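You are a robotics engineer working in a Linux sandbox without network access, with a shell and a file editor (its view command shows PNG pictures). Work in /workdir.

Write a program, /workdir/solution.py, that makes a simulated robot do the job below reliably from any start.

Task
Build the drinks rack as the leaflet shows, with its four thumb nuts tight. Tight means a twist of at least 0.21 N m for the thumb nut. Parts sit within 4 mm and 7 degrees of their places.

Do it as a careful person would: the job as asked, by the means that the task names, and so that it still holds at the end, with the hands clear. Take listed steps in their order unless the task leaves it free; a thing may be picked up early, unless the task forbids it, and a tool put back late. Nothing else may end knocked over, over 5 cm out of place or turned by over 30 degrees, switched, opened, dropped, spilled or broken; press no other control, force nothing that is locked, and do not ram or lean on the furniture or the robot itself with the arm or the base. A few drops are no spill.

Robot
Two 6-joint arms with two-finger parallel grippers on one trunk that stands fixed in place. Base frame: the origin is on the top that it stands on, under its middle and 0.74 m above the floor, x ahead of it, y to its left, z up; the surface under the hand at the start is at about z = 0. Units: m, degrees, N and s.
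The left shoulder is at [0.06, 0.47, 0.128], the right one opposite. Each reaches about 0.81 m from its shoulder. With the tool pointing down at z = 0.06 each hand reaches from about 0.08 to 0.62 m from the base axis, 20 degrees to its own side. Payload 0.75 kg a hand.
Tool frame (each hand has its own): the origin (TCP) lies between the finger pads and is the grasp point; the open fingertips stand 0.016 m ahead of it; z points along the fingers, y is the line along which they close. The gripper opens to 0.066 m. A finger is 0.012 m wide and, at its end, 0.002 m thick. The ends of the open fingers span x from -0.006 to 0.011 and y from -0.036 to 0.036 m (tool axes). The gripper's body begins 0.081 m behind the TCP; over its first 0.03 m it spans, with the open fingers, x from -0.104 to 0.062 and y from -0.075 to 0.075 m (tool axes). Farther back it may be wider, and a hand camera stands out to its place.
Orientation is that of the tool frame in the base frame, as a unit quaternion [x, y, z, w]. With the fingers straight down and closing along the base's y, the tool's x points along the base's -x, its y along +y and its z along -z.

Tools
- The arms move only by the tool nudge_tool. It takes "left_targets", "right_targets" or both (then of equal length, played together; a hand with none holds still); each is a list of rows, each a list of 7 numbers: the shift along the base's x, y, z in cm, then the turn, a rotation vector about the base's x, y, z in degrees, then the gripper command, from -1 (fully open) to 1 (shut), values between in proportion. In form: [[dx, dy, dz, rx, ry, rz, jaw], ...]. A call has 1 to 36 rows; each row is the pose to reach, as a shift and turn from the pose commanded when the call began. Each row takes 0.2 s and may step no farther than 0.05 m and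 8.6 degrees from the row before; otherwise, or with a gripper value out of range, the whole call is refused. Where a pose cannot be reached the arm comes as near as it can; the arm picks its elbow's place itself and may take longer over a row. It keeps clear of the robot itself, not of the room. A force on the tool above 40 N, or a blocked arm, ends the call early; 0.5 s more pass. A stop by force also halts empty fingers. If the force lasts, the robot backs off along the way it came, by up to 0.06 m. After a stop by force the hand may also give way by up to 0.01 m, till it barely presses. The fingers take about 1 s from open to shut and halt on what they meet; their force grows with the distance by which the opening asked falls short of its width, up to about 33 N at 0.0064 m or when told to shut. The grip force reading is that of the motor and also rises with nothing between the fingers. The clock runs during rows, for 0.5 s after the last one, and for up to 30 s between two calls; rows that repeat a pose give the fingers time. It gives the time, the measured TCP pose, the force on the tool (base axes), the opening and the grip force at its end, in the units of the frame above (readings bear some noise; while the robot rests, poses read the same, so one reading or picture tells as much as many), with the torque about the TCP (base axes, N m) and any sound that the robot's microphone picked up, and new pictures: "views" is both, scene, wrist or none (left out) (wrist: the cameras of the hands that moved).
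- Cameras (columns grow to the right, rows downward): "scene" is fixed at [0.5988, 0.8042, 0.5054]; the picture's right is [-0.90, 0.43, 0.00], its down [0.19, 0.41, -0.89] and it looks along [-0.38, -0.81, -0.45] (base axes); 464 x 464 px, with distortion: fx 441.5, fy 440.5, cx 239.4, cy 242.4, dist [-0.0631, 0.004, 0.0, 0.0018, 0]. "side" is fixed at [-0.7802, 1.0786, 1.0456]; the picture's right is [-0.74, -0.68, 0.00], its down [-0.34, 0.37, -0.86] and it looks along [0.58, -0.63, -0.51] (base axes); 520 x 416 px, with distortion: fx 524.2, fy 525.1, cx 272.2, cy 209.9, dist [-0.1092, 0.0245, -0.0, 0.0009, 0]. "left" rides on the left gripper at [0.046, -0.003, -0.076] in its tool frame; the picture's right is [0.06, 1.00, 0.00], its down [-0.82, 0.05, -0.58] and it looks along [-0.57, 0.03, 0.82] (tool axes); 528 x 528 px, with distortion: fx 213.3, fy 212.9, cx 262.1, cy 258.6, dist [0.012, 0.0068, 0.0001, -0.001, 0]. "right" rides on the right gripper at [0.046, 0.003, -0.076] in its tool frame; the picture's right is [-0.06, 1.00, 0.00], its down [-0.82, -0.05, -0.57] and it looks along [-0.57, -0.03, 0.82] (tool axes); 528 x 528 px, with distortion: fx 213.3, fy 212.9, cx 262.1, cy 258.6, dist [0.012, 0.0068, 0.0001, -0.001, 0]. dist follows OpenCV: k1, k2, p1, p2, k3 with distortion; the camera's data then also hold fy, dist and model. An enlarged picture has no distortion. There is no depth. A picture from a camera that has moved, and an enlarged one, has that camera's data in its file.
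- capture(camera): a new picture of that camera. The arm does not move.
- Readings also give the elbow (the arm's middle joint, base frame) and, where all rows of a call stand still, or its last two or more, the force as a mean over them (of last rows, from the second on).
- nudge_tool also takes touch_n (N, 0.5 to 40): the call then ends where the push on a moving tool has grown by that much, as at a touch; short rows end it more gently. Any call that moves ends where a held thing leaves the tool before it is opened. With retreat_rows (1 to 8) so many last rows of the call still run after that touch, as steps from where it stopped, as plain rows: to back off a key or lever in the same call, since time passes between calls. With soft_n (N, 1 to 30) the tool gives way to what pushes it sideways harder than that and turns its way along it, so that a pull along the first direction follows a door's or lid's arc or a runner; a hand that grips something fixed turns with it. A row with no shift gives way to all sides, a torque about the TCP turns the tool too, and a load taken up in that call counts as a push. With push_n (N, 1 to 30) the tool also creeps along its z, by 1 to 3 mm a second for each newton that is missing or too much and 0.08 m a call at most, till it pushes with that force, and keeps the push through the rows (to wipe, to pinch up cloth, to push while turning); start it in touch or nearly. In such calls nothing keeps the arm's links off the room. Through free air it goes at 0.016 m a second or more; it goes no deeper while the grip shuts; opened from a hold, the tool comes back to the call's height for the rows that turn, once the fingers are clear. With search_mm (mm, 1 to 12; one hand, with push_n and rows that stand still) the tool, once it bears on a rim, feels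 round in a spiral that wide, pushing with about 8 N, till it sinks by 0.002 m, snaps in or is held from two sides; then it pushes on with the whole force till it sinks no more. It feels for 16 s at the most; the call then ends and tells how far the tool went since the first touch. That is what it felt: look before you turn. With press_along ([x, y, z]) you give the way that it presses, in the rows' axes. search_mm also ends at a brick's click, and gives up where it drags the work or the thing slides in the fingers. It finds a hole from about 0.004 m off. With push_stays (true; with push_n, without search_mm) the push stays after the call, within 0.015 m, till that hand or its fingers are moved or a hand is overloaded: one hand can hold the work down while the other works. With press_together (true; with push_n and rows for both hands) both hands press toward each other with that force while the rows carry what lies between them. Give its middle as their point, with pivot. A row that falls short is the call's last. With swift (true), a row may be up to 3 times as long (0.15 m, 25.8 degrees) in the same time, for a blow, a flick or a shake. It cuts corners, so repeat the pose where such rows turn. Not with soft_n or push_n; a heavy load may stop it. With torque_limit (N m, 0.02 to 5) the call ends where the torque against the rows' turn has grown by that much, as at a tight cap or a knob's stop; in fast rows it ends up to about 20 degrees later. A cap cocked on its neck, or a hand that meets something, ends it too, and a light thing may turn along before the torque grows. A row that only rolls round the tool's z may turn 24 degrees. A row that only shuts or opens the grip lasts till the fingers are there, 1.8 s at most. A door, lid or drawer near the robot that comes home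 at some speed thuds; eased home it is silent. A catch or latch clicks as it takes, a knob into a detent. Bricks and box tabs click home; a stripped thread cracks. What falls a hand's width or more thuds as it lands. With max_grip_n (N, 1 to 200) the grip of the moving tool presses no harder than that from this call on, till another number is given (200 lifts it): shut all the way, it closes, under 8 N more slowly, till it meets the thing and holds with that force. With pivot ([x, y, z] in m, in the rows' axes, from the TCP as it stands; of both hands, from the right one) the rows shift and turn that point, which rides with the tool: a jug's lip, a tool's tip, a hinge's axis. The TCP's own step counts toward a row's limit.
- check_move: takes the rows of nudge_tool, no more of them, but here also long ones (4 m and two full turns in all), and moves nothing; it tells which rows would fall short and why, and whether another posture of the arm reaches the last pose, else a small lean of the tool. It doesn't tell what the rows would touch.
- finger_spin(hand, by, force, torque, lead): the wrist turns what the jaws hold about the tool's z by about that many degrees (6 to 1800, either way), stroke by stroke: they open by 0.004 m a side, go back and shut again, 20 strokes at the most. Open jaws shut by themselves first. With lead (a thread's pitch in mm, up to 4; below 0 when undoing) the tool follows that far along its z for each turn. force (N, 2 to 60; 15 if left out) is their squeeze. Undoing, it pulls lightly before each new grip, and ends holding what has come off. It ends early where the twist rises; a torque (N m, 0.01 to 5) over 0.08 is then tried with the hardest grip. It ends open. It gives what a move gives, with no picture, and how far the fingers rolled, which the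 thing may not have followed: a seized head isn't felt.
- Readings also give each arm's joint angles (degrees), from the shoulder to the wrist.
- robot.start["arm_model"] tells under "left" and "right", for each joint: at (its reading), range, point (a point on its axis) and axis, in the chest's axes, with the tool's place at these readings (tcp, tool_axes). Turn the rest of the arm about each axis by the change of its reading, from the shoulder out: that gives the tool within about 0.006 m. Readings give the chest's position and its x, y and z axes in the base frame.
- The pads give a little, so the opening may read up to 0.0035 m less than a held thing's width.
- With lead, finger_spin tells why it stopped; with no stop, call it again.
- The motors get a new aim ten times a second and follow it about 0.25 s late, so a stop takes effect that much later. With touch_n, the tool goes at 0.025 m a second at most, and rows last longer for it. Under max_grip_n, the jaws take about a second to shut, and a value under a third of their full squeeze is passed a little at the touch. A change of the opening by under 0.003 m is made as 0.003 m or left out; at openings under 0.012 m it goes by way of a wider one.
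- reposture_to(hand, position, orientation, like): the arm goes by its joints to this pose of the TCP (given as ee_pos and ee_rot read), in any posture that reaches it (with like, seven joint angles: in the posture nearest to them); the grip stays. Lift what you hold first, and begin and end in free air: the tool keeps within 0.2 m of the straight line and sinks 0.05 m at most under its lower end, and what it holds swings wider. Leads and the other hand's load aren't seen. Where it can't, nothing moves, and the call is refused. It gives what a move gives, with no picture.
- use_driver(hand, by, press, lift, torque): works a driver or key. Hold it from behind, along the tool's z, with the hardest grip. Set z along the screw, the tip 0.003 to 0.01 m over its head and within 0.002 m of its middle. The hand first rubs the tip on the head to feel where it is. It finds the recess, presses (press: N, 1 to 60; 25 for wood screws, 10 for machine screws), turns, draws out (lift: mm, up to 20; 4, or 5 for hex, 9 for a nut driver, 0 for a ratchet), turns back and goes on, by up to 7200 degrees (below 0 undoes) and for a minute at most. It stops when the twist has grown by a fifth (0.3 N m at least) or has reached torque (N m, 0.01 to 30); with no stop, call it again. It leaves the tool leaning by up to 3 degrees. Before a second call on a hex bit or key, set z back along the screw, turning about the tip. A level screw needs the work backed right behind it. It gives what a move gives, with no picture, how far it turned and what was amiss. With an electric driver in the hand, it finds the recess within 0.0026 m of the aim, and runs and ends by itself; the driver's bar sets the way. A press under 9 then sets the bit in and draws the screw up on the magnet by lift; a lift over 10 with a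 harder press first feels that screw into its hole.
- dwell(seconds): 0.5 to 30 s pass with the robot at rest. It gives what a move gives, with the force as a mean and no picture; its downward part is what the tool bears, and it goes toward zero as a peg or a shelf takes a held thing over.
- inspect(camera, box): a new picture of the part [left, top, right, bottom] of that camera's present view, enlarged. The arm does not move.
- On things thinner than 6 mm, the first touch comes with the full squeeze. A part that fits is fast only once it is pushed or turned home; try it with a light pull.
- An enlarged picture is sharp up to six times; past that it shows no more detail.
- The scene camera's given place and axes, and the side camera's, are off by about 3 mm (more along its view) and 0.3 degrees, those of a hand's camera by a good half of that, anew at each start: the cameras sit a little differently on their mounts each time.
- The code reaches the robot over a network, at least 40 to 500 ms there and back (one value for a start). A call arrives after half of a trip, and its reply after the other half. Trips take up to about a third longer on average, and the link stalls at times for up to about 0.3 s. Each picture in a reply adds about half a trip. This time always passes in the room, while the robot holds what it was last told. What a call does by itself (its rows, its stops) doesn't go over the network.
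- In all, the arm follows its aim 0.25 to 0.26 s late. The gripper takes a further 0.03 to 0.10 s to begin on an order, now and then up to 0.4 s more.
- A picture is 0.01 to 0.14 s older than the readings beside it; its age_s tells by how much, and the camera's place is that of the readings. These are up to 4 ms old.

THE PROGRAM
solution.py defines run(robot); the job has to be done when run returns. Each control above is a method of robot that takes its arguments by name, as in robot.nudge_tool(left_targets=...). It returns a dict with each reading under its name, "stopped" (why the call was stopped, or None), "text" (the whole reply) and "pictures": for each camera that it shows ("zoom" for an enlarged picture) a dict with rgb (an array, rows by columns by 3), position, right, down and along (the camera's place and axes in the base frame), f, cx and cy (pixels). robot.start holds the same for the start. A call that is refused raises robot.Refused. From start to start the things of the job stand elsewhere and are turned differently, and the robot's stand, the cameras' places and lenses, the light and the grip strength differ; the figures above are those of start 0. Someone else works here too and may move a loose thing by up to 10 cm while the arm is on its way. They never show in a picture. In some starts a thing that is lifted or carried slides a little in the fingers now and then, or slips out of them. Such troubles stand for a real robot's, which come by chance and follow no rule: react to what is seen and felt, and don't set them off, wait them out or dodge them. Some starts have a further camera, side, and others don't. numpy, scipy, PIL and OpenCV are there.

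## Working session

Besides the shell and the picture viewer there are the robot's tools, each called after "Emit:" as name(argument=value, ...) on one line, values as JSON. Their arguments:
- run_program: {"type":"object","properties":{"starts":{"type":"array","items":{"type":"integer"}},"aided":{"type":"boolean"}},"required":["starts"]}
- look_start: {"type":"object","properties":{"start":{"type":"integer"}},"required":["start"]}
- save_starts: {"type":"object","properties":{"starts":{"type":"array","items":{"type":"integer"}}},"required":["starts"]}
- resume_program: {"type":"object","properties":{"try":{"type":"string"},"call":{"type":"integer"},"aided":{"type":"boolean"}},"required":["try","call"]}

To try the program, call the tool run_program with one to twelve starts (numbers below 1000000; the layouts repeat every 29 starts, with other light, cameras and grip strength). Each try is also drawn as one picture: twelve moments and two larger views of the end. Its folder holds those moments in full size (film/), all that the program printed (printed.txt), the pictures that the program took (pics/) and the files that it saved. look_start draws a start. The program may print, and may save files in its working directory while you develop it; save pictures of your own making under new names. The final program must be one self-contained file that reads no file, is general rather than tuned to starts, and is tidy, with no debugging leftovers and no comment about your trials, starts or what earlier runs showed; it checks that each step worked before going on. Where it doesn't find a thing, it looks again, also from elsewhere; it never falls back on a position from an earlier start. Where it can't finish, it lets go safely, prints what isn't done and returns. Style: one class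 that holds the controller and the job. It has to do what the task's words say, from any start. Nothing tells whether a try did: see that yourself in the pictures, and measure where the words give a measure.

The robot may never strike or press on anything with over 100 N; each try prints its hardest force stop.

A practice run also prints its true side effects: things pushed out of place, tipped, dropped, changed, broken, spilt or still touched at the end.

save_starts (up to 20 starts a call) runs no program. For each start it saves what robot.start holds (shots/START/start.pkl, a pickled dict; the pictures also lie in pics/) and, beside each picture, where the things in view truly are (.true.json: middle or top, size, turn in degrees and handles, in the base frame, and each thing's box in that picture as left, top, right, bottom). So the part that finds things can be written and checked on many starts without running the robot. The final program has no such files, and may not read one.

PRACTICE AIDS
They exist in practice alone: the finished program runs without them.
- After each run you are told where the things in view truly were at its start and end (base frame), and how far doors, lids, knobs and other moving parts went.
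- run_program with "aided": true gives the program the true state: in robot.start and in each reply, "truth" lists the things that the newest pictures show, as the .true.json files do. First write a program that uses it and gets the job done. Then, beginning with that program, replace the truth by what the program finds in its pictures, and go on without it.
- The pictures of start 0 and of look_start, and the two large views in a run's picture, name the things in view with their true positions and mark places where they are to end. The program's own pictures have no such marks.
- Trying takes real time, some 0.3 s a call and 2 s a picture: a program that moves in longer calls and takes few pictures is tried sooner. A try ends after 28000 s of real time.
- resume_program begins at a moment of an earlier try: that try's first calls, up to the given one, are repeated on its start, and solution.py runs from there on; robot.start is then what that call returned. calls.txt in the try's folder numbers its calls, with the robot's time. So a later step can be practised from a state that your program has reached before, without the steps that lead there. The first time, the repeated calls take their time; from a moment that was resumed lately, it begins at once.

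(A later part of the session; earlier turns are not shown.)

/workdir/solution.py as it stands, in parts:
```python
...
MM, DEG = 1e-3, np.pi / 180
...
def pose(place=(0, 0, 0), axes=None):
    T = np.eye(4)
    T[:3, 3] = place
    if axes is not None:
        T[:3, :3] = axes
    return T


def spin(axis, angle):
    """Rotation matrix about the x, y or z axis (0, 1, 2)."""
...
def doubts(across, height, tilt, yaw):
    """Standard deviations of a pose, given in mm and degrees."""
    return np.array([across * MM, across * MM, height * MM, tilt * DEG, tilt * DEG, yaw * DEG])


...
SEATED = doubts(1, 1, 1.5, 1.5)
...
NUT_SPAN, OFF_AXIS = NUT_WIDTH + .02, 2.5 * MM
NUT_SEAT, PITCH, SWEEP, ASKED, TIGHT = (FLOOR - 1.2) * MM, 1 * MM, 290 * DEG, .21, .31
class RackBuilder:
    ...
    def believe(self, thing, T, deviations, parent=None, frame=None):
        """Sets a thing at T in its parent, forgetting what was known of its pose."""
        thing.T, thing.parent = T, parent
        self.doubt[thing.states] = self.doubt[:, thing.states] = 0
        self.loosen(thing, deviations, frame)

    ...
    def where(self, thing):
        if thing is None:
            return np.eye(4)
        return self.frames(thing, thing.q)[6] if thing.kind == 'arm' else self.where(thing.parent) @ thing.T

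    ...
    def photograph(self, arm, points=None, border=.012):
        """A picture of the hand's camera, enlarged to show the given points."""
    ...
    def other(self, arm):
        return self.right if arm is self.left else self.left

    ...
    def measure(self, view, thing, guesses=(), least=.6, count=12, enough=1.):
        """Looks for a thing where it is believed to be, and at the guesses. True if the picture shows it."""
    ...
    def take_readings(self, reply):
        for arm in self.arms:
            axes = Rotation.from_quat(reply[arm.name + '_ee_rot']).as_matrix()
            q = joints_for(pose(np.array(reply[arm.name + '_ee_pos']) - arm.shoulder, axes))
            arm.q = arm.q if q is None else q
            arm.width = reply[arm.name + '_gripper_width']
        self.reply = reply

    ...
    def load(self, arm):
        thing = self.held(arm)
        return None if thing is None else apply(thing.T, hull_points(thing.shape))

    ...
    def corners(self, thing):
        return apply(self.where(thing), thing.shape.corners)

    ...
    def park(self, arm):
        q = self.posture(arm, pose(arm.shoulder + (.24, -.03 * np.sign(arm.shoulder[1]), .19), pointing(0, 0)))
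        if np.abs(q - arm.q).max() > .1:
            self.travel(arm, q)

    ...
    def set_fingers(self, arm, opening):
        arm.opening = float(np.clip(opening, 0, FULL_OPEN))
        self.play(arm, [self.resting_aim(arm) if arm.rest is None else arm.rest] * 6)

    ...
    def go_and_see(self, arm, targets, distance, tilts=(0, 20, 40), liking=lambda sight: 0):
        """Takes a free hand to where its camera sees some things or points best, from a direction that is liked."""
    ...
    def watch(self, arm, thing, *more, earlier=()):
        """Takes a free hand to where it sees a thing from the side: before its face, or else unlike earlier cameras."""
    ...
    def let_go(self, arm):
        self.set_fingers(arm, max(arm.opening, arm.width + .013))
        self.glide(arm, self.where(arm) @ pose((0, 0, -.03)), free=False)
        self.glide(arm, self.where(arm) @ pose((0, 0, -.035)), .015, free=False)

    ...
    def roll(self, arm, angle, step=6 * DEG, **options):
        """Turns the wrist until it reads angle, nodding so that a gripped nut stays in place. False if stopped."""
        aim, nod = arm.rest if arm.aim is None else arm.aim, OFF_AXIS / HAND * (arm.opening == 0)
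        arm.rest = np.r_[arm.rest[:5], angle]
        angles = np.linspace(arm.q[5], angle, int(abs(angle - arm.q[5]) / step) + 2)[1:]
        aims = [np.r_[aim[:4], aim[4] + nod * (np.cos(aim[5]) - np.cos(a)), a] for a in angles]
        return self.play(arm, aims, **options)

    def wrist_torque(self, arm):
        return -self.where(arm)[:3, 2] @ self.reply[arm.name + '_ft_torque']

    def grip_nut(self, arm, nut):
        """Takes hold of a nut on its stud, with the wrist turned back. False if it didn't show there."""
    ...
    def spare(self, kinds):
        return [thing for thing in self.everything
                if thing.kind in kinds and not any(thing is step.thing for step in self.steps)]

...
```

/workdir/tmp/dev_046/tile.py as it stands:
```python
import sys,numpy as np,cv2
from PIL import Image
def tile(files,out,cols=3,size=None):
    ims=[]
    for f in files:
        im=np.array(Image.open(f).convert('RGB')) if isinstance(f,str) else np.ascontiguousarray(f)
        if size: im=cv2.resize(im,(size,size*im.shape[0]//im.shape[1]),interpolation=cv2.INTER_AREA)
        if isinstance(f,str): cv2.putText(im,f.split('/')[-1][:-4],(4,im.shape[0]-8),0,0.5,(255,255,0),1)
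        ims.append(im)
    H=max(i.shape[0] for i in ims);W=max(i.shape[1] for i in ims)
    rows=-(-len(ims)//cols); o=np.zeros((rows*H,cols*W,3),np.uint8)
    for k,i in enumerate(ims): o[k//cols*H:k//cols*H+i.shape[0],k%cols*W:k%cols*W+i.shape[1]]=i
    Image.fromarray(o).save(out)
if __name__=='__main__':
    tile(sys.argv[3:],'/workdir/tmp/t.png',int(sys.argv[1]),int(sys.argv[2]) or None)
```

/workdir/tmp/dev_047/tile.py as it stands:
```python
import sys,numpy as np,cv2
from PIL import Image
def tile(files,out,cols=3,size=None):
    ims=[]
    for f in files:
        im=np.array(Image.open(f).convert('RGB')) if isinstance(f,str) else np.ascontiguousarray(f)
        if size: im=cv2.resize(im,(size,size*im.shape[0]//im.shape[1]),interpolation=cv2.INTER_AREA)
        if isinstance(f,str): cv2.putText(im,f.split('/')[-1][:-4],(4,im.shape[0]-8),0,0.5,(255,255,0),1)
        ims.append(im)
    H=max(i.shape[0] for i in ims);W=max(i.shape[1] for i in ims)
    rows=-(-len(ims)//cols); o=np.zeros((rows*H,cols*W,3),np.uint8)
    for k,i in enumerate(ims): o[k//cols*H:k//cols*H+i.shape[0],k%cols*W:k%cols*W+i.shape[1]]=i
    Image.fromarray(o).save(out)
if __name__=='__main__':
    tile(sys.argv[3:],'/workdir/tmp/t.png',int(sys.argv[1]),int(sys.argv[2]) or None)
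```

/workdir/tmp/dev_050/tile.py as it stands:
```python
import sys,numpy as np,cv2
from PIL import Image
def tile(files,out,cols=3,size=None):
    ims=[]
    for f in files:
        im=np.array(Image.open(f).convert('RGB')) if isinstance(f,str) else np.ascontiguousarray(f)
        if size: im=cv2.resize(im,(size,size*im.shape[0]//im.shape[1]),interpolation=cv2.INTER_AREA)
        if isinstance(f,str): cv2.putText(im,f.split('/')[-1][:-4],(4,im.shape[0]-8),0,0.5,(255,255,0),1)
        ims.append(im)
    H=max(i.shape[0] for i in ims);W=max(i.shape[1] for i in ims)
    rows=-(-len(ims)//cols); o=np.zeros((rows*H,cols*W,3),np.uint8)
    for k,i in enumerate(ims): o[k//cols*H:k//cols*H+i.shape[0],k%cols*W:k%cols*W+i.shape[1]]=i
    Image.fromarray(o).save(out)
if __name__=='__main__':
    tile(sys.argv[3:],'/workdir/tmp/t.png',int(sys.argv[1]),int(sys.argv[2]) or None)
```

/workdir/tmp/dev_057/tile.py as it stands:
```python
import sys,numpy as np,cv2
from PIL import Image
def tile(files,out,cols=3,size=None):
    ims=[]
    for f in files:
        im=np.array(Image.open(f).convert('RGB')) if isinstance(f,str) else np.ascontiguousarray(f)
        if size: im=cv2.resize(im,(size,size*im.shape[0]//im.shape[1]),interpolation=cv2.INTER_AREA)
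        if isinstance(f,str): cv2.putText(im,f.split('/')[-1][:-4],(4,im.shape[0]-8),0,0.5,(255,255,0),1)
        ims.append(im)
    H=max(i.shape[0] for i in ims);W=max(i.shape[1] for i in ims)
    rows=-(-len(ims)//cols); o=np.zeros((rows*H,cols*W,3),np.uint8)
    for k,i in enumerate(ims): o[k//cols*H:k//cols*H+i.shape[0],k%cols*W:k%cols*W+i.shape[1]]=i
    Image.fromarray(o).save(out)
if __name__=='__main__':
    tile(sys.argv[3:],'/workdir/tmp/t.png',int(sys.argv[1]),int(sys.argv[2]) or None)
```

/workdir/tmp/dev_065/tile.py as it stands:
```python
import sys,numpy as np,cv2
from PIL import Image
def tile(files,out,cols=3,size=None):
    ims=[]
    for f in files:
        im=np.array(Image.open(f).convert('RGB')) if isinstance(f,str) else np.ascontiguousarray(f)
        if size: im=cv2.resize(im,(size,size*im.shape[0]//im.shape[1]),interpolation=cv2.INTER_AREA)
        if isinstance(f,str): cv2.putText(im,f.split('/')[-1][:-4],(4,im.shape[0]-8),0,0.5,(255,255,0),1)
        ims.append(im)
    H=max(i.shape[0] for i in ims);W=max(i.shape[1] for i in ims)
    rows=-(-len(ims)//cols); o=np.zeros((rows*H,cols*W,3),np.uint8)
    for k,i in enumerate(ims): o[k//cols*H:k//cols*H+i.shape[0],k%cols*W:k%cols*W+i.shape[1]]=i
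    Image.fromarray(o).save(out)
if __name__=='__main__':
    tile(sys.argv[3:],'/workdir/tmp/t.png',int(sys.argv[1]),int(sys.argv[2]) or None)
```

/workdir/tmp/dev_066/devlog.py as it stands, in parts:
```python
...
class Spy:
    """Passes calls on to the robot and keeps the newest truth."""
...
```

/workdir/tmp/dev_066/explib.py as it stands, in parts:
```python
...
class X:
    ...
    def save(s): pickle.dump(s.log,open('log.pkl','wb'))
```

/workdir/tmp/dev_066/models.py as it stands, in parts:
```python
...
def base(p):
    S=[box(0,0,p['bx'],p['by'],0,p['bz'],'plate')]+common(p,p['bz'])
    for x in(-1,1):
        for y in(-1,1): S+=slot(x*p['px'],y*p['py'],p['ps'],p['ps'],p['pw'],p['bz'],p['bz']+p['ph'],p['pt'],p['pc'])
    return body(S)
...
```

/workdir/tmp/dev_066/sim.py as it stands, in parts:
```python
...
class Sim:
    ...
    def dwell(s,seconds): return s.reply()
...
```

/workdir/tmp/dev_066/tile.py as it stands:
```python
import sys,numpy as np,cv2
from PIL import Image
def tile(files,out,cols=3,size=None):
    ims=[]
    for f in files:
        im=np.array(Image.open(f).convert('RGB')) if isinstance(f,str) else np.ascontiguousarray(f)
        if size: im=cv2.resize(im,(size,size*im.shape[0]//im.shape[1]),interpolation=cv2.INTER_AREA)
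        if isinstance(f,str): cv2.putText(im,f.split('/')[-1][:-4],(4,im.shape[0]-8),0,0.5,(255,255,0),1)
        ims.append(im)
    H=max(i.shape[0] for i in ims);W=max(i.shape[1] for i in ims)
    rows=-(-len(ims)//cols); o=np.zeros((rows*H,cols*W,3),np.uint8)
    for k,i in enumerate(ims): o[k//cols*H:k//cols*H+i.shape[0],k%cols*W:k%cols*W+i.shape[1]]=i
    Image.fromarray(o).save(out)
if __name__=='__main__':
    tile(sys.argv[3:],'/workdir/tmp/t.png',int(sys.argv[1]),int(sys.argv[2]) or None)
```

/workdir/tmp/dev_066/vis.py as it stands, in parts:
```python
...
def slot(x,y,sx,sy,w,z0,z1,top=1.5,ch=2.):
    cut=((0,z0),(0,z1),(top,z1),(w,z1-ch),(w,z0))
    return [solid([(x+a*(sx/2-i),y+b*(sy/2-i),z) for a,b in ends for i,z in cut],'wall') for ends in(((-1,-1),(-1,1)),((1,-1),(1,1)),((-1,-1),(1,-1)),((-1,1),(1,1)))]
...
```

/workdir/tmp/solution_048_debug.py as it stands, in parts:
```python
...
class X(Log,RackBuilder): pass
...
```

```bash
cd /workdir && sed -n 163,222p dev/plan.py; sed -n 374,382p dev/search.py; sed -n 160,254p dev/core.py; sed -n 405,412p dev/skills.py
```

```text
    def load(self, arm):
        thing = self.held(arm)
        return None if thing is None else apply(thing.T, hull_points(thing.shape))

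    def obstacles(self, arm, ignore=(), both=True):
        """What this arm has to keep clear of: the boxes of all things and, with both, the other arm."""
        skipped = list(ignore) + self.family(arm) + ([] if both else self.family(self.other(arm)))
        shapes = [(SHAPES[kind], np.eye(4)) for kind in ('table', 'room')]
        things = [thing for thing in self.things if not any(thing is t for t in skipped)]
        shapes += [(thing.shape, self.where(thing)) for thing in things]
        # A touch of an opening finger tips a divider in its slot, so those on the deck are given more room.
        shapes += [(SHAPES['leeway'], self.where(t)) for t in things if t.kind == 'divider' and t.parent is self.deck]
        if self.base.T is None or self.tray.T is None:
            shapes.append((SHAPES['clutter'], np.eye(4)))
        if self.leaflet.T is not None:
            shapes.append((SHAPES['easel'], self.leaflet.T))
        if self.deck.T is None and self.deck.fallen:
            shapes.append((SHAPES['heap'], self.deck.last))
        other = self.other(arm)
        return Record(centres=np.concatenate([apply(T, form.boxes.mean(1)) for form, T in shapes]),
                      axes=np.concatenate([np.tile(T[:3, :3], (len(form.boxes), 1, 1)) for form, T in shapes]),
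                      halves=np.concatenate([(form.boxes[:, 1] - form.boxes[:, 0]) / 2 for form, _ in shapes]),
                      balls=np.concatenate(self.balls(other, other.q, other.width)) if both else None, guarded=True)

    @staticmethod
    def gap(balls, room):
        """The least distance from the balls to the boxes, if it is under 5 cm."""
        middle = (balls[:, :3].min(0) + balls[:, :3].max(0)) / 2
        radius = (np.linalg.norm(balls[:, :3] - middle, axis=1) + balls[:, 3]).max()
        outside = np.abs(np.einsum('bi,bij->bj', middle - room.centres, room.axes)) - room.halves
        near = np.linalg.norm(np.maximum(outside, 0), axis=1) < radius + .05
        if not near.any():
            return .05
        outside = np.abs((balls[:, :3] - room.centres[near, None]) @ room.axes[near]) - room.halves[near, None]
        distance = np.sqrt((np.maximum(outside, 0) ** 2).sum(2).min(0))
        if not distance.all():
            distance += np.minimum(outside.max(2).min(0), 0)
        return min(.05, (distance - balls[:, 3]).min())

    def guard_gap(self, arm, q, opening):
        """How far a hand, as commanded, is outside the zones round the pedestal and the mast that are barred to it."""
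        balls = hand_balls(opening)
        x, y, z = (apply(links(self.resting_aim(arm, q))[6], balls[:, :3]) + arm.shoulder).T
        pedestal = np.hypot(x - arm.shoulder[0], y - arm.shoulder[1]) - np.interp(z, *PEDESTAL_ZONE)
        mast = np.hypot(x - np.minimum((MAST_FOOT - z) * np.tan(MAST_LEAN), 0), y) - np.interp(z, *MAST_ZONE)
        return (np.minimum(pedestal, mast) - balls[:, 3]).min() - self.caution

    def clearance(self, arm, q, room, opening, load=None):
        hand, forearm, upper = self.balls(arm, q, opening, load)
        gap = min(self.gap(balls, room) for balls in (hand, forearm, upper[2:]))
        if room.guarded and hand[:, 0].min() < .26:
            gap = min(gap, self.guard_gap(arm, q, opening))
        pairs = [(hand, upper)]
        if room.balls is not None:
            pairs.append((np.r_[hand[:len(BODY_BALLS)], hand[len(BODY_BALLS)::3], forearm, upper], room.balls[::2]))
        for a, b in pairs:
            gap = min(gap, (cdist(a[:, :3], b[:, :3]) - a[:, 3:] - b[:, 3]).min() - .02)
        return gap

    # ------------------------------------------------------------ paths
                        missing = [thing for thing in missing if thing.T is None]
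        return view

    def find_leaflet(self, view):
        """The leaflet leans somewhere behind the base."""
        guesses = [self.base.T @ pose((x, 0, 0), spin(1, 30 * DEG)) for x in np.arange(.125, .3, .03)]
        self.suppose(self.leaflet, view, guesses[2], doubts(8, .5, .5, 2))
        if not self.measure(view, self.leaflet, guesses[:2] + guesses[3:], least=.65, count=50):
            self.leaflet.T = None
    def camera_pose(picture):
        U, _, V = np.linalg.svd(np.c_[picture['right'], picture['down'], picture['along']])
        return pose(picture['position'], U @ V)

    def camera(self, arm, tool=None):
        return (self.where(arm) if tool is None else tool) @ arm.mount @ twist(arm.errors[MOUNT])

    def photograph(self, arm, points=None, border=.012):
        """A picture of the hand's camera, enlarged to show the given points."""
        size = arm.lens.size
        box = [0, 0, size, size]
        if points is not None:
            points = apply(inverse(self.camera(arm)), points)
            points[:, 2] = np.maximum(points[:, 2], .02)
            pixels, extra = project(arm.lens, points), arm.lens.f * border / points[:, 2:]
            low, high = np.clip((pixels - extra).min(0), 0, size), np.clip((pixels + extra).max(0), 0, size)
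            side = int(np.clip((high - low).max(), size / 4, size))
            corner = np.clip((low + high - side) / 2, 0, size - side).astype(int)
            box = [*corner.tolist(), *(corner + side).tolist()]
        picture = self.robot.inspect(camera=arm.name, box=box)['pictures']['zoom']
        q = joints_for(pose(-arm.shoulder) @ self.camera_pose(picture) @ inverse(arm.mount))
        arm.q = arm.q if q is None else q
        for each in self.arms:
            self.fade(each)
        view = Record(arm=arm, f=picture['f'], centre=np.array([picture['cx'], picture['cy']]),
                      size=np.array(picture['rgb'].shape[1::-1]), up=self.camera(arm)[2, :3],
                      image=cv2.GaussianBlur(picture['rgb'].astype(np.float32), (0, 0), .6) + 8)
        self.log('picture', view, picture)
        return view

    def fade(self, arm):
        """Forgets the local joint offsets as far as the arm has moved since the last picture."""
        keep, local = np.exp(-np.abs(arm.q - arm.seen_at).sum() / .5), arm.states[LOCAL]
        arm.seen_at = arm.q
        arm.errors[LOCAL] *= keep
        self.doubt[local] *= keep
        self.doubt[:, local] *= keep
        self.doubt[local, local] += (1 - keep ** 2) * ARM_DOUBT[LOCAL] ** 2

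    def other(self, arm):
        return self.right if arm is self.left else self.left

    def scene(self, arm, tool=None):
        """All known shapes in the frame of this hand's camera: the things first, then its own fingers."""
        other, tool = self.other(arm), self.where(arm) if tool is None else tool
        shapes = [(thing.shape, self.where(thing)) for thing in self.things]
        shapes += [(FINGERS[side], T @ pose((0, side * hand.width / 2, 0)))
                   for hand, T in ((arm, tool), (other, self.where(other))) for side in (-1, 1)]
        shapes += [(SHAPES['table'], np.eye(4)), (SHAPES['hand'], self.where(other))]
        to_camera = inverse(self.camera(arm, tool))
        return [(form, to_camera @ T) for form, T in shapes]

    def compare(self, view, thing):
        """Matches a thing with what stands on it, or the hand's own fingertips, to the picture."""
        arm, camera = view.arm, self.camera(view.arm)
        centre = apply(self.where(thing), middle_of(thing))
        J = self.sensitivity(thing, centre) - self.sensitivity(arm, centre)
        J[:, arm.states[MOUNT]] -= carry_over(camera, centre)
        J = carry_over(pose(axes=camera[:3, :3].T), np.zeros(3)) @ J
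        doubt = J @ self.doubt @ J.T + np.diag(doubts(.15, .25, .08, .08) ** 2)
        group = self.family(thing)
        which = [k for k, t in enumerate(self.things + [arm, arm]) if any(t is member for member in group)]
        fit = match(view, self.scene(arm), which, apply(inverse(camera), centre), doubt)
        fit.J, fit.doubt, fit.T = J, doubt, thing.T
        fit.surprise = np.sqrt(fit.step @ np.linalg.solve(doubt, fit.step))
        return fit

    def accept(self, fit):
        """Corrects all beliefs by a match."""
        prior = np.linalg.inv(fit.doubt)
        gain = self.doubt @ fit.J.T @ prior
        self.doubt -= gain @ (fit.doubt - np.linalg.inv(fit.information + prior)) @ gain.T
        self.doubt = (self.doubt + self.doubt.T) / 2
        change = gain @ fit.step
        for arm in self.arms:
            arm.errors += change[arm.states]
        for thing in self.things:
            thing.T = thing.T @ twist(change[thing.states])

    def measure(self, view, thing, guesses=(), least=.6, count=12, enough=1.):
        """Looks for a thing where it is believed to be, and at the guesses. True if the picture shows it."""
        believed, best, thing.astray = thing.T, None, True
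        for thing.T in (believed, *guesses):
            fit = self.compare(view, thing)
            fit.good = fit.score > least and fit.count >= count and fit.surprise < 6
            thing.astray &= fit.score < .35 and fit.count >= count
            self.log('measure', view, thing, fit)
            if fit.good and (best is None or fit.score > best.score + .02):
                best = fit
                if fit.score > enough:
                    break
        thing.T = believed if best is None else best.T
        if best is not None:
            self.accept(best)
        return best is not None
        self.park(giver)

    def let_go(self, arm):
        self.set_fingers(arm, max(arm.opening, arm.width + .013))
        self.glide(arm, self.where(arm) @ pose((0, 0, -.03)), free=False)
        self.glide(arm, self.where(arm) @ pose((0, 0, -.035)), .015, free=False)

    def lower(self, arm, thing):
```

```bash
cd /workdir && cat > tmp/tail_end.py <<'EOF'
ENDS={252:(2414.2,.36,-.015),253:(2247.0,.36,-.065),254:(2032.6,.31,-.015),255:(2150.1,.36,-.015),256:(2181.7,.31,-.065),257:(2048.8,.36,-.065),258:(1955.9,.31,-.065),259:(2600.4,.36,-.015),260:(2282.2,.31,-.065),261:(2057.5,.36,-.065),262:(2133.4,.36,-.015),263:(3014.6,.36,-.015)}
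def run(robot):
    now=robot.start
    n=min(ENDS,key=lambda k:abs(ENDS[k][0]-now['time_s'])); _,bx,by=ENDS[n]
    spy=Spy(robot); spy.start=pickle.load(open(f'/workdir/shots/{n}/start.pkl','rb'))
    s=X(spy); s.take_readings(now)
    for a in s.arms: a.seen_at=a.q
    try:
        s.believe(s.base,pose((bx,by,0)),doubts(1,.1,.1,.3))
        s.believe(s.tray,pose((bx+.045,by-.325,0)),doubts(1,.1,.1,.3))
        s.believe(s.deck,pose((0,0,.153)),doubts(1,.3,.2,.3),s.base)
        s.leaflet.T=s.base.T@pose((.17,0,0),spin(1,30*DEG))
        for st in s.steps:
            if st.kind in('check','deck'): continue
            th=s.spare([st.kind])[0]; st.thing=th; T=st.slot.copy()
            if st.kind=='nut': T[2,3]=NUT_SEAT
            s.believe(th,T,SEATED,st.parent)
        seen={}
        def note():
            for t in spy.truth: seen[(t['name'],round((t['centre'][0]-bx)/.03),round((t['centre'][1]-by)/.02),t['centre'][2]>.12)]=t
        def see(arm,things,d=.2,tilts=(0,20,40)):
            s.park(s.other(arm))
            if s.go_and_see(arm,things,d,tilts):
                v=s.photograph(arm); note(); s.measure(v,s.base,least=.5,count=60); s.measure(v,s.deck,least=.5,count=60)
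        nuts=[st.thing for st in s.steps if st.kind=='nut']
        for arm,mine in((s.left,nuts[:2]),(s.right,nuts[2:])):
            see(arm,mine,.25)
            blue=s.steps[1].thing
            if arm is s.left and s.watch(arm,blue):
                v=s.photograph(arm); note(); Image.fromarray(v.rgb).save('front.png'); s.measure(v,s.base,least=.5,count=60)
                s.photograph(arm,s.corners(blue),.06); note()
            for nut in mine:
                see(arm,[nut],.16,(0,20))
                s.measure(s.photograph(arm,s.corners(nut),.02),nut); note()
                def true_nut():
                    s.photograph(arm,s.corners(nut),.02); c=s.where(nut)[:3,3]
                    tr=[t for t in spy.truth if 'nut' in t['name'] and np.hypot(*(np.array(t['centre'])-c)[:2])<.02]
                    return tr[0] if tr else {}
                first=true_nut()
                if not s.grip_nut(arm,nut): print('no grip'); continue
                rows=[]; start=arm.q[5]
                for k in range(14):
                    s.roll(arm,arm.q[5]+3*DEG); s.take_readings(s.robot.dwell(seconds=1))
                    tq=s.wrist_torque(arm); rows.append((round((arm.q[5]-start)/DEG),round(tq,2),true_nut().get('yaw')))
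                    if tq>.30: break
                s.set_fingers(arm,NUT_SPAN); idle=[]
                for k in range(3):
                    s.roll(arm,arm.q[5]+6*DEG); s.take_readings(s.robot.dwell(seconds=1)); idle.append(s.wrist_torque(arm))
                print('nut',first.get('centre'),'tilt',first.get('tilt'),'yaw',first.get('yaw'),'->',true_nut().get('yaw'),'idle',round(float(np.mean(idle)),3),' '.join(f'{a}:{b:.2f}:{c}' for a,b,c in rows))
                s.let_go(arm)
            s.park(arm)
        print(n,'; '.join(f"{t['name'].split()[0] if 'tag' in t['name'] else t['name'].split()[1]} {t['tilt']}" for t in sorted(seen.values(),key=lambda t:t['name'])))
        print('blue',[t['centre'] for t in seen.values() if 'blue' in t['name']])
    except Exception: print(traceback.format_exc())
EOF
python3 dev/build.py debug tmp/tail_end.py && python3 -c "import ast;ast.parse(open('solution.py').read())"
```

```text
(no output)
```

Emit:
resume_program(try="067_start256", call=1429, aided=true)

```text
start 256: the program ran to its end; ended at 2410 s after 209 calls; force stops 0; side effects: none; picture: runs/069_start256/film.png
truly, at the start (base frame, m): upper deck middle [0.09, 0.261, 0.015], turned 172.0 degrees; rack post middle [0.445, -0.303, 0.091], turned -90.0 degrees; bay divider middle [0.245, -0.312, 0.033], turned -90.0 degrees; rack post middle [0.445, -0.361, 0.091], turned -90.0 degrees; bay divider middle [0.245, -0.364, 0.033], turned -90.0 degrees; rack post middle [0.445, -0.419, 0.091], turned -90.0 degrees; bay divider middle [0.245, -0.416, 0.033], turned -90.0 degrees; rack post middle [0.445, -0.477, 0.091], turned -90.0 degrees; bay divider middle [0.245, -0.468, 0.033], turned -90.0 degrees; red bay tag middle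 [0.424, -0.125, 0.015], turned -126.0 degrees; orange bay tag middle [0.311, 0.212, 0.015], turned -106.0 degrees; yellow bay tag middle [0.136, -0.168, 0.015], turned 150.0 degrees; green bay tag middle [0.31, 0.366, 0.015], turned -39.0 degrees; blue bay tag middle [0.45, -0.008, 0.015], turned 135.0 degrees; purple bay tag middle [0.126, -0.044, 0.015], turned -172.0 degrees; drinks sign middle [0.355, -0.39, 0.038], turned -90.0 degrees
truly, at the end (base frame, m): upper deck middle [0.31, -0.065, 0.169], turned -90.0 degrees; rack post middle [0.254, -0.21, 0.101], turned -2.0 degrees; bay divider middle [0.312, -0.108, 0.197], turned -89.0 degrees; rack post middle [0.365, -0.209, 0.101], turned -90.0 degrees; bay divider middle [0.312, -0.022, 0.197], turned -90.0 degrees; rack post middle [0.255, 0.08, 0.101], turned 0.0 degrees; bay divider middle [0.312, -0.107, 0.043], turned -90.0 degrees; rack post middle [0.366, 0.08, 0.101], turned -1.0 degrees; bay divider middle [0.312, -0.021, 0.043], turned -90.0 degrees; red bay tag middle [0.247, 0.021, 0.187], turned -90.0 degrees; orange bay tag middle [0.247, -0.064, 0.187], turned -90.0 degrees; yellow bay tag middle [0.248, -0.15, 0.187], turned 90.0 degrees; green bay tag middle [0.247, 0.021, 0.033], turned -90.0 degrees; purple bay tag middle [0.247, -0.15, 0.033], turned -90.0 degrees; drinks sign middle [0.374, -0.065, 0.202], turned -90.0 degrees; thumb nut middle [0.365, -0.209, 0.179], turned 129.0 degrees
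nut None tilt None yaw None -> None idle 0.05 2:0.26:None 5:0.29:None 7:0.26:None 9:0.22:None 11:0.20:None 13:0.13:None 16:0.17:None 18:0.15:None 21:0.16:None 24:0.15:None 26:0.14:None 29:0.19:None 31:0.21:None 33:0.32:None
nut None tilt None yaw None -> None idle 0.037 3:0.12:None 5:0.12:None 7:0.15:None 10:0.19:None 12:0.26:None 14:0.26:None 16:0.29:None 18:0.27:None 20:0.29:None 22:0.36:None
nut None tilt None yaw None -> None idle 0.053 2:0.10:None 5:0.17:None 7:0.21:None 9:0.22:None 11:0.28:None 13:0.33:None
nut None tilt None yaw None -> None idle 0.047 2:0.13:None 5:0.08:None 7:0.17:None 10:0.18:None 12:0.31:None
256 divider 0; divider 0; divider 0; divider 0; blue 0; sign 0; green 0; orange 0; purple 0; post 0; post 0; post 0; post 0; red 0; deck 0; yellow 0
blue [[0.247, -0.064, 0.033]]
```

```bash
cd /workdir && ls runs | tail -30; grep -l "TRUTH nut" runs/*/out.txt | tail; grep -h "TRUTH nut" runs/*/out.txt | tail -5; ls runs/069_start256 | head -20; ls runs/069_start256/pics | tail -8; cat runs/069_start256/out.txt | grep -v pic | head -40; cat dev/nuts.py
```

```text
061_start118
062_start127
063_start126
064_start123
065_start240
065_start241
065_start242
065_start243
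065_start244
065_start245
065_start246
065_start247
065_start248
065_start249
065_start250
065_start251
067_start252
067_start253
067_start254
067_start255
067_start256
067_start257
067_start258
067_start259
067_start260
067_start261
067_start262
067_start263
069_start256
dry
calls.txt
film
film.png
fit001.jpg
fit002.jpg
fit003.jpg
fit004.jpg
fit005.jpg
fit006.jpg
fit007.jpg
fit008.jpg
fit009.jpg
fit010.jpg
fit011.jpg
fit012.jpg
fit013.jpg
fit014.jpg
fit015.jpg
front.png
out.txt
1692_zoom.json
1692_zoom.png
1695_zoom.json
1695_zoom.png
1698_zoom.json
1698_zoom.png
1706_zoom.json
1706_zoom.png
2205.9 #16   lined up [-0.01  0.32 -0.79  0.06 -0.06  0.13]
2207.7 #17   SCREW height -1.64 miss [-0.45  0.42 -0.91  0.06  0.11 -0.03] 0.0264 26.3
2266.9 #80   lined up [-0.03  0.01 -0.35  0.03 -0.04 -0.01]
2268.7 #81   SCREW height -1.57 miss [-0.25 -0.39 -0.78 -0.04  0.04 -0.02] 0.0268 26.2
2330.3 #136   lined up [ 0.08 -2.04 -1.4  -0.    0.29 -0.2 ]
2333.8 #140   lined up [ 0.31  0.28  0.94 -0.12 -0.15  0.07]
2335.7 #141   SCREW height -0.99 miss [ 0.4  -0.6  -0.04 -0.12  0.07 -0.17] 0.0264 26.2
2373.6 #180   lined up [ 0.07  0.32 -0.14  0.04 -0.05  0.02]
2375.4 #181   SCREW height -1.23 miss [-0.04 -0.35 -0.13  0.03  0.06  0.02] 0.0268 26.1
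import re,sys,numpy as np
for d in sys.argv[1:]:
    o=None; print(d)
    for l in open(d+'/out.txt'):
        m=re.match(r'\s*([\d.]+) #(\d+)\s+(.*)',l)
        if not m: continue
        r=m[3]; v=lambda:np.array(re.search(r'\[([^]]*)\]',r)[1].split(),float)
        if r.startswith('PLAN'):
            if o: print(o+last)
            o=f' #{m[2]} {r.split()[2][0]} {np.round(np.array(re.findall(r"\[([^]]*)\]",r)[1].split(),float))[:2]} short' if r.split()[1]=='nut' else None; last=''
        elif o is None: continue
        elif r.startswith('short'): o+=f' {v()[2]:.1f}'
        elif r.startswith('placed'): o+=f' placed {6+v()[2]:.1f} h'
        elif r.startswith('SCREW'): o+=f' {float(r.split()[2]):.1f}'
        elif r.startswith('twist'):
            last=f' -> {r.split()[2]}'
        elif r.startswith('TROUBLE'): o+=last+' <'+r[8:38]+'>'; last=''
    if o: print(o[:300]+last)
```

```bash
cd /workdir && d=$(ls -d runs/048_* | head -1); echo $d; grep -n "twist\|SCREW" $d/out.txt | cut -c1-130 | tail -90
```

```text
runs/048_start118
916:1562.2 #1046     twist 127 -0.038 0.0265 [-2. -3.  0.] 0.09
917:1563.5 #1047     twist 139 -0.018 0.0265 [-2. -2.  0.] 0.09
918:1564.9 #1048     twist 151 -0.037 0.0265 [-0. -1.  1.] 0.09
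919:1566.3 #1049     twist 163 0.003 0.0265 [-2. -2. -0.] 0.09
920:1567.6 #1050     twist 174 -0.018 0.0265 [-0. -2.  0.] 0.09
921:1568.6 #1051     twist 185 0.024 0.0265 [ 0. -1. -0.] 0.09
922:1569.6 #1052     twist 197 -0.008 0.0265 [2. 0. 1.] 0.09
923:1570.8 #1053     twist 209 -0.059 0.0265 [ 2.  0. -0.] 0.09
924:1572.0 #1054     twist 220 -0.03 0.0265 [ 0. -2. -0.] 0.09
925:1573.3 #1055     twist 232 -0.07 0.0265 [ 1. -2.  0.] 0.09
926:1574.6 #1056     twist 244 -0.02 0.0265 [ 0. -2.  1.] 0.09
927:1575.8 #1057     twist 256 0.0 0.0265 [-1. -2.  0.] 0.09
928:1576.8 #1058     twist 267 -0.01 0.0265 [-0. -1.  0.] 0.09
929:1577.8 #1059     twist 279 -0.0 0.0265 [2. 1. 0.] 0.09
930:1578.8 #1060     twist 290 0.02 0.0265 [ 3.  2. -0.] 0.09
933:1591.4 #1069   SCREW height -1.36 miss [ 0.73 -0.76 -1.94 -0.04  0.02  0.12] 0.0265 27.2
934:1592.5 #1070     twist 11 -0.02 0.0265 [1. 1. 1.] 0.09
935:1593.5 #1071     twist 23 -0.03 0.0265 [4. 2. 1.] 0.09
936:1594.7 #1072     twist 34 -0.04 0.0265 [ 1.  0. -4.] 0.09
937:1595.9 #1073     twist 46 -0.029 0.0265 [ 2.  1. -2.] 0.09
938:1597.2 #1074     twist 57 -0.009 0.0265 [-2. -2. -6.] 0.09
939:1598.4 #1075     twist 69 -0.019 0.0265 [-4. -4. -7.] 0.09
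940:1599.6 #1076     twist 80 -0.009 0.0265 [-2. -2. -5.] 0.09
941:1600.9 #1077     twist 92 -0.009 0.0265 [-3. -3. -6.] 0.09
942:1601.9 #1078     twist 104 -0.029 0.0265 [ 0.  1. -3.] 0.09
943:1603.1 #1079     twist 115 -0.039 0.0265 [-3. -3. -4.] 0.09
944:1604.3 #1080     twist 127 0.113 0.0265 [-1. -2. -2.] 0.09
945:1605.3 #1081     twist 132 0.143 0.0265 [ 2. -0. -1.] 0.09
946:1606.3 #1082     twist 137 0.183 0.0265 [-1. -2. -3.] 0.09
947:1608.2 #1084     twist 140 0.211 0.0265 [ 2. -1.  0.] 0.09
948:1610.1 #1086     twist 143 0.221 0.0265 [ 2. -1.  1.] 0.09
949:1612.0 #1088     twist 146 0.301 0.0265 [-0. -2. -1.] 0.09
950:1614.0 #1090     twist 149 0.321 0.0265 [ 2. -2.  0.] 0.09
997:1717.8 #1160   SCREW height 3.89 miss [-0.25 -0.35 -0.06 -0.17 -0.08  0.04] 0.0269 26.9
998:1718.8 #1161     twist 12 -0.02 0.0269 [0. 1. 7.] 0.09
999:1729.5 #1163     twist 289 0.005 0.0269 [ 0. -2.  4.] 0.094
1002:1742.5 #1172   SCREW height 3.7 miss [ 0.94 -0.07 -1.2   0.04 -0.13 -0.25] 0.0265 27.6
1003:1743.5 #1173     twist 12 -0.034 0.0265 [-0.  0. 10.] 0.094
1004:1754.1 #1175     twist 289 -0.03 0.0261 [ 0. -1.  7.] 0.09
1007:1766.9 #1184   SCREW height 2.97 miss [ 0.01 -1.32 -2.03 -0.12  0.08  0.  ] 0.0269 26.8
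1008:1768.1 #1185     twist 12 -0.009 0.0269 [-1.  1. -1.] 0.09
1009:1778.9 #1187     twist 289 0.015 0.0269 [ 1. -1.  1.] 0.094
1014:1797.8 #1203   SCREW height 2.24 miss [-0.22  0.07  0.09 -0.1  -0.03  0.08] 0.0269 27.3
1015:1798.8 #1204     twist 12 -0.044 0.0269 [1. 1. 0.] 0.094
1016:1809.4 #1206     twist 289 0.0 0.0269 [2. 1. 1.] 0.09
1019:1821.4 #1214   SCREW height 1.35 miss [-1.37 -0.32 -0.84 -0.24  0.07  0.26] 0.0261 27.0
1020:1822.4 #1215     twist 12 0.02 0.0261 [ 0.  1. -1.] 0.09
1021:1833.1 #1217     twist 289 0.014 0.0261 [-1. -3.  1.] 0.094
1024:1845.2 #1225   SCREW height 0.42 miss [ 0.05  0.09 -0.26 -0.12  0.09 -0.07] 0.0269 27.3
1025:1846.2 #1226     twist 12 -0.054 0.0269 [ 0.  1. -0.] 0.094
1026:1856.9 #1228     twist 289 0.0 0.0269 [-0. -1.  0.] 0.099
1029:1869.0 #1236   SCREW height -0.29 miss [ 0.88 -0.01 -0.13  0.02 -0.12 -0.2 ] 0.0265 27.0
1030:1870.0 #1237     twist 11 -0.009 0.0265 [-1. -1.  0.] 0.099
1031:1874.0 #1238     twist 111 -0.034 0.0265 [-0. -2. -3.] 0.094
1032:1875.4 #1239     twist 123 -0.004 0.0265 [-2. -4. -3.] 0.094
1033:1876.7 #1240     twist 134 -0.012 0.0265 [-2. -4. -1.] 0.094
1034:1878.0 #1241     twist 146 -0.023 0.0265 [-1. -3. -3.] 0.094
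1035:1879.2 #1242     twist 157 0.018 0.0265 [-0. -2. -1.] 0.094
1036:1880.4 #1243     twist 168 -0.022 0.0265 [-2. -2. -0.] 0.094
1037:1881.4 #1244     twist 180 -0.002 0.0265 [-0. -2.  0.] 0.094
1038:1882.5 #1245     twist 192 -0.052 0.0265 [-0. -2. -1.] 0.094
1039:1883.7 #1246     twist 203 0.009 0.0265 [ 0. -2. -2.] 0.094
1040:1885.0 #1247     twist 214 -0.033 0.0265 [ 0. -1. -3.] 0.094
1041:1886.2 #1248     twist 226 -0.033 0.0265 [-0. -2. -4.] 0.094
1042:1887.4 #1249     twist 238 -0.034 0.0265 [ 1. -2. -3.] 0.094
1043:1888.7 #1250     twist 249 -0.025 0.0265 [-0.  1. -2.] 0.094
1044:1889.8 #1251     twist 261 -0.035 0.0265 [ 0.  0. -2.] 0.094
1045:1890.8 #1252     twist 272 -0.045 0.0265 [-2. -2. -4.] 0.094
1046:1891.8 #1253     twist 284 -0.035 0.0265 [ 1. -0. -2.] 0.094
1047:1892.8 #1254     twist 295 -0.035 0.0265 [-1. -1. -2.] 0.094
1050:1905.1 #1262   SCREW height -1.06 miss [-0.48 -0.74 -0.68 -0.14  0.19  0.06] 0.0261 27.0
1051:1906.1 #1263     twist 12 -0.024 0.0261 [0. 2. 1.] 0.094
1052:1907.1 #1264     twist 23 -0.025 0.0261 [-1. -1.  0.] 0.094
1053:1908.3 #1265     twist 34 -0.045 0.0261 [-1. -1.  0.] 0.094
1054:1909.5 #1266     twist 46 -0.015 0.0261 [-0. -1.  0.] 0.094
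1055:1910.8 #1267     twist 58 -0.045 0.0261 [-1.  0.  0.] 0.094
1056:1912.0 #1268     twist 69 -0.055 0.0261 [-2.  0.  2.] 0.094
1057:1913.3 #1269     twist 81 -0.015 0.0261 [-1.  1.  1.] 0.094
1058:1914.5 #1270     twist 92 -0.025 0.0261 [-1. -1. -0.] 0.094
1059:1915.7 #1271     twist 104 -0.044 0.0261 [-1. -4. -0.] 0.094
1060:1916.7 #1272     twist 115 0.006 0.0261 [-1. -2.  0.] 0.094
1061:1918.0 #1273     twist 127 0.006 0.0261 [ 1. -0.  1.] 0.094
1062:1919.2 #1274     twist 138 0.027 0.0261 [ 1. -0. -0.] 0.094
1063:1920.4 #1275     twist 150 0.156 0.0261 [-0. -2.  0.] 0.094
1064:1921.7 #1276     twist 155 0.226 0.0261 [ 0. -3.  2.] 0.094
1065:1922.6 #1277     twist 158 0.246 0.0261 [-1. -5.  0.] 0.094
1066:1924.5 #1279     twist 161 0.231 0.0261 [-1. -4.  0.] 0.094
1067:1926.5 #1281     twist 165 0.261 0.0261 [-1. -4.  1.] 0.094
1068:1928.4 #1283     twist 168 0.205 0.0261 [-1. -2. -0.] 0.094
1069:1930.3 #1285     twist 171 0.321 0.0265 [-1. -4.  0.] 0.094
```

```bash
cd /workdir && grep -l "thumb nut" shots/*/pics/*.true.json | wc -l; ls shots/*/pics/*.true.json | wc -l; python3 - <<'EOF'
import json,glob,collections
c=collections.Counter()
for f in glob.glob('shots/*/pics/*.true.json'):
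    t=json.load(open(f))['things']; c[(f.split('_')[-1],len(t),sum('nut' in x['name'] for x in t))]+=1
for k in sorted(c): print(k,c[k])
EOF
grep -c "thumb nut" runs/*/printed.txt | grep -v ":0" | head; grep -il "nut" runs/*/out.txt | wc -l; ls tmp | tr '\n' ' ' | cut -c1-3000
```

```text
0
176
('left.true.json', 16, 0) 44
('right.true.json', 16, 0) 44
('scene.true.json', 16, 0) 44
('side.true.json', 16, 0) 44
93
a0.png a1.png blue.py c228.png c234.png cal3_010_start0.pkl cal3_010_start10.pkl cal3_010_start3.pkl cal_010_start0.pkl cal_010_start10.pkl cal_010_start3.pkl d.png dev_018 dev_024 dev_026 dev_031 dev_038 dev_039 dev_043 dev_045 dev_046 dev_047 dev_050 dev_057 dev_065 dev_066 e1.png e2.png final_050.py final_057.py final_065.py final_066.py l.txt l236.txt l238.txt la.txt lb.txt lean.py lean2.py m_left_0.png m_left_12.png m_left_24.png m_right_0.png m_right_12.png m_right_24.png m_scene_0.png m_scene_12.png m_scene_24.png m_side_0.png m_side_12.png m_side_24.png n.py rows0.pkl rows6.pkl sg.png sim0 sim16 sim3 sim5 solution_048_debug.py st.png sv0.pkl sv1.pkl sv10.pkl sv11.pkl sv2.pkl sv3.pkl sv4.pkl sv5.pkl sv6.pkl sv7.pkl sv8.pkl sv9.pkl t.png t1.png tagplan.py tail_end.py tp0.txt tp1.txt tq0.txt tq1.txt wall.py 
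```

```bash
cd /workdir && ls runs/069_start256/pics | grep png | sort -n | tr '\n' ' '; sed -n '1425,1660p' runs/069_start256/calls.txt | awk '{print $1,$3}' | tr '\n' ';' | cut -c1-3500
```

```text
1503_zoom.png 1505_zoom.png 1506_zoom.png 1508_zoom.png 1509_zoom.png 1510_zoom.png 1513_zoom.png 1520_zoom.png 1523_zoom.png 1526_zoom.png 1529_zoom.png 1532_zoom.png 1535_zoom.png 1538_zoom.png 1541_zoom.png 1544_zoom.png 1547_zoom.png 1550_zoom.png 1553_zoom.png 1556_zoom.png 1559_zoom.png 1567_zoom.png 1572_zoom.png 1573_zoom.png 1574_zoom.png 1578_zoom.png 1585_zoom.png 1588_zoom.png 1591_zoom.png 1594_zoom.png 1597_zoom.png 1600_zoom.png 1603_zoom.png 1606_zoom.png 1609_zoom.png 1612_zoom.png 1620_zoom.png 1627_zoom.png 1629_zoom.png 1630_zoom.png 1631_zoom.png 1634_zoom.png 1645_zoom.png 1648_zoom.png 1651_zoom.png 1654_zoom.png 1657_zoom.png 1660_zoom.png 1668_zoom.png 1673_zoom.png 1674_zoom.png 1675_zoom.png 1678_zoom.png 1685_zoom.png 1688_zoom.png 1692_zoom.png 1695_zoom.png 1698_zoom.png 1706_zoom.png 1425 s;1426 s;1427 s;1428 s;1429 s;1430 s;1431 s;1432 s;1433 s;1434 s;1435 s;1436 s;1437 s;1438 s;1439 s;1440 s;1441 s;1442 s;1443 s;1444 s;1445 s;1446 s;1447 s;1448 s;1449 s;1450 s;1451 s;1452 s;1453 s;1454 s;1455 s;1456 s;1457 s;1458 s;1459 s;1460 s;1461 s;1462 s;1463 s;1464 s;1465 s;1466 s;1467 s;1468 s;1469 s;1470 s;1471 s;1472 s;1473 s;1474 s;1475 s;1476 s;1477 s;1478 s;1479 s;1480 s;1481 s;1482 s;1483 s;1484 s;1485 s;1486 s;1487 s;1488 s;1489 s;1490 s;1491 s;1492 s;1493 s;1494 s;1495 s;1496 s;1497 s;1498 s;1499 s;1500 s;1501 s;1502 s;1503 s;1504 s;1505 s;1506 s;1507 s;1508 s;1509 s;1510 s;1511 s;1512 s;1513 s;1514 s;1515 s;1516 s;1517 s;1518 s;1519 s;1520 s;1521 s;1522 s;1523 s;1524 s;1525 s;1526 s;1527 s;1528 s;1529 s;1530 s;1531 s;1532 s;1533 s;1534 s;1535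 s;1536 s;1537 s;1538 s;1539 s;1540 s;1541 s;1542 s;1543 s;1544 s;1545 s;1546 s;1547 s;1548 s;1549 s;1550 s;1551 s;1552 s;1553 s;1554 s;1555 s;1556 s;1557 s;1558 s;1559 s;1560 s;1561 s;1562 s;1563 s;1564 s;1565 s;1566 s;1567 s;1568 s;1569 s;1570 s;1571 s;1572 s;1573 s;1574 s;1575 s;1576 s;1577 s;1578 s;1579 s;1580 s;1581 s;1582 s;1583 s;1584 s;1585 s;1586 s;1587 s;1588 s;1589 s;1590 s;1591 s;1592 s;1593 s;1594 s;1595 s;1596 s;1597 s;1598 s;1599 s;1600 s;1601 s;1602 s;1603 s;1604 s;1605 s;1606 s;1607 s;1608 s;1609 s;1610 s;1611 s;1612 s;1613 s;1614 s;1615 s;1616 s;1617 s;1618 s;1619 s;1620 s;1621 s;1622 s;1623 s;1624 s;1625 s;1626 s;1627 s;1628 s;1629 s;1630 s;1631 s;1632 s;1633 s;1634 s;1635 s;1636 s;1637 s;1638 s;
```

```bash
cd /workdir && p=runs/069_start256/pics; python3 dev/tile.py 4 330 $p/1513_zoom.png $p/1520_zoom.png $p/1526_zoom.png $p/1532_zoom.png $p/1538_zoom.png $p/1544_zoom.png $p/1550_zoom.png $p/1559_zoom.png $p/1645_zoom.png $p/1651_zoom.png $p/1660_zoom.png $p/1668_zoom.png
```

```text
(no output)
```

View /workdir/tmp/t.png

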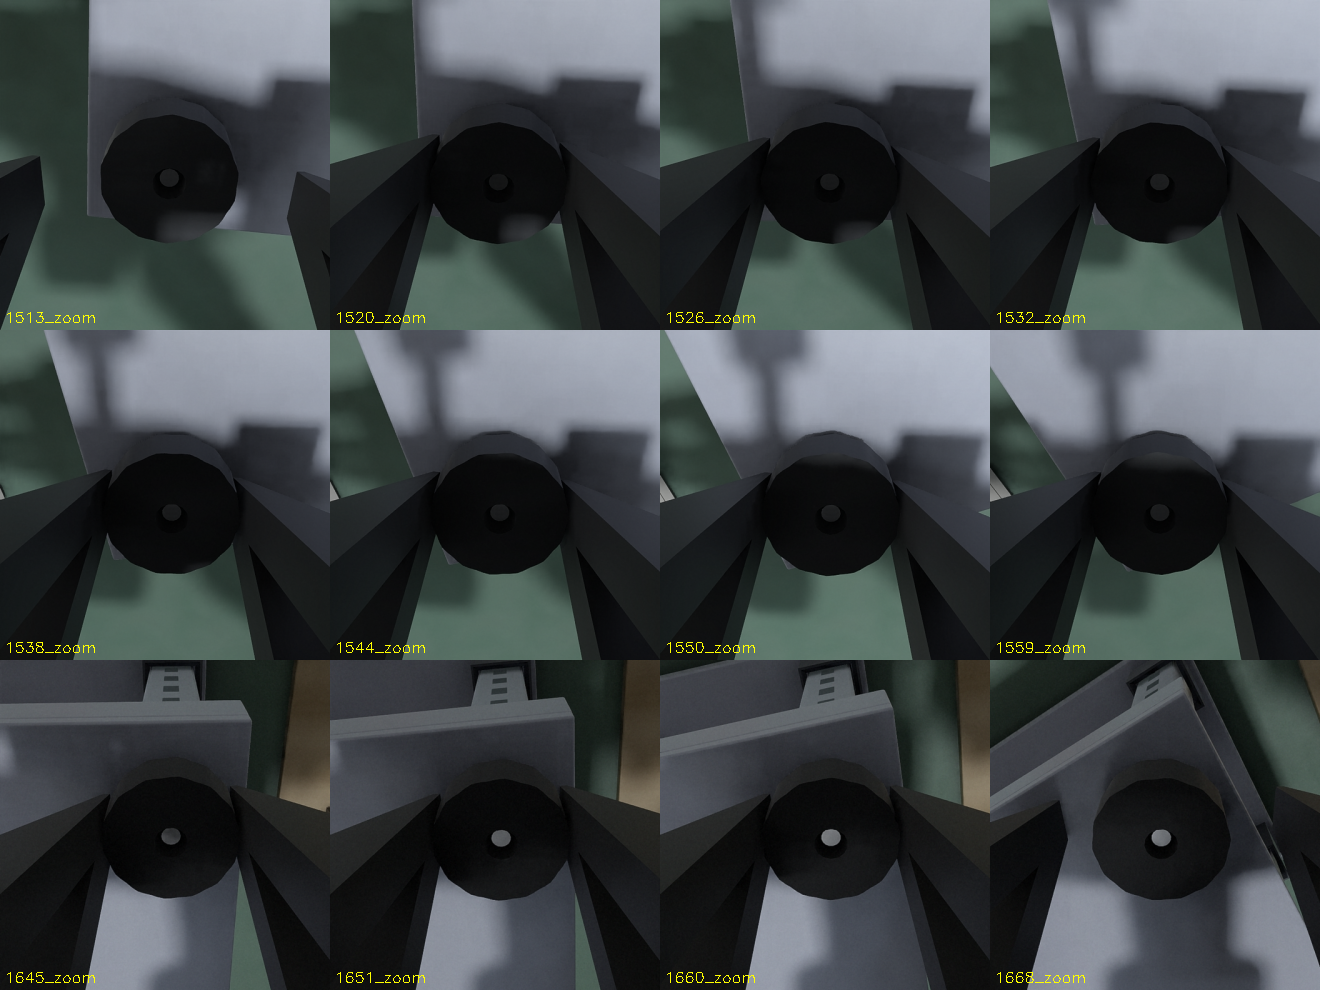

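```bash
cd /workdir && python3 - <<'EOF'
s=open('tmp/tail_end.py').read()
i=s.index("        for arm,mine in(")
s=s[:i]+'''        arm,nut=s.right,nuts[2]
        def true_nut():
            s.photograph(arm,s.corners(nut),.02)
            return [(t['centre'],t['yaw'],t['tilt']) for t in spy.truth if 'nut' in t['name']]
        if s.go_and_see(arm,[nut],.16,(0,20)):
            v=s.photograph(arm); s.measure(v,s.base,least=.5,count=60); s.measure(v,s.deck,least=.5,count=60)
        s.measure(s.photograph(arm,s.corners(nut),.02),nut)
        print(true_nut(),len(spy.truth),[t['name'] for t in spy.truth][-5:])
        def reading(n=4):
            out=[]
            for _ in range(n): s.take_readings(s.robot.dwell(seconds=1)); out.append(s.wrist_torque(arm))
            return f'{np.mean(out):.3f}+-{np.std(out):.3f}'
        s.grip_nut(arm,nut); start=arm.q[5]; print('gripped',reading(),true_nut())
        for k in range(26):
            s.roll(arm,start+(k+1)*1.5*DEG); r=reading()
            print(round((arm.q[5]-start)/DEG,1),r,[t[1] for t in true_nut()],arm.width)
        s.set_fingers(arm,NUT_SPAN); print('open',reading(),true_nut())
        for k in range(3):
            s.roll(arm,arm.q[5]+6*DEG); print('idle',reading())
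        s.let_go(arm); s.park(arm)
    except Exception: print(traceback.format_exc())
'''
open('tmp/tail_nut.py','w').write(s)
EOF
python3 dev/build.py debug tmp/tail_nut.py
```

```text
(no output)
```

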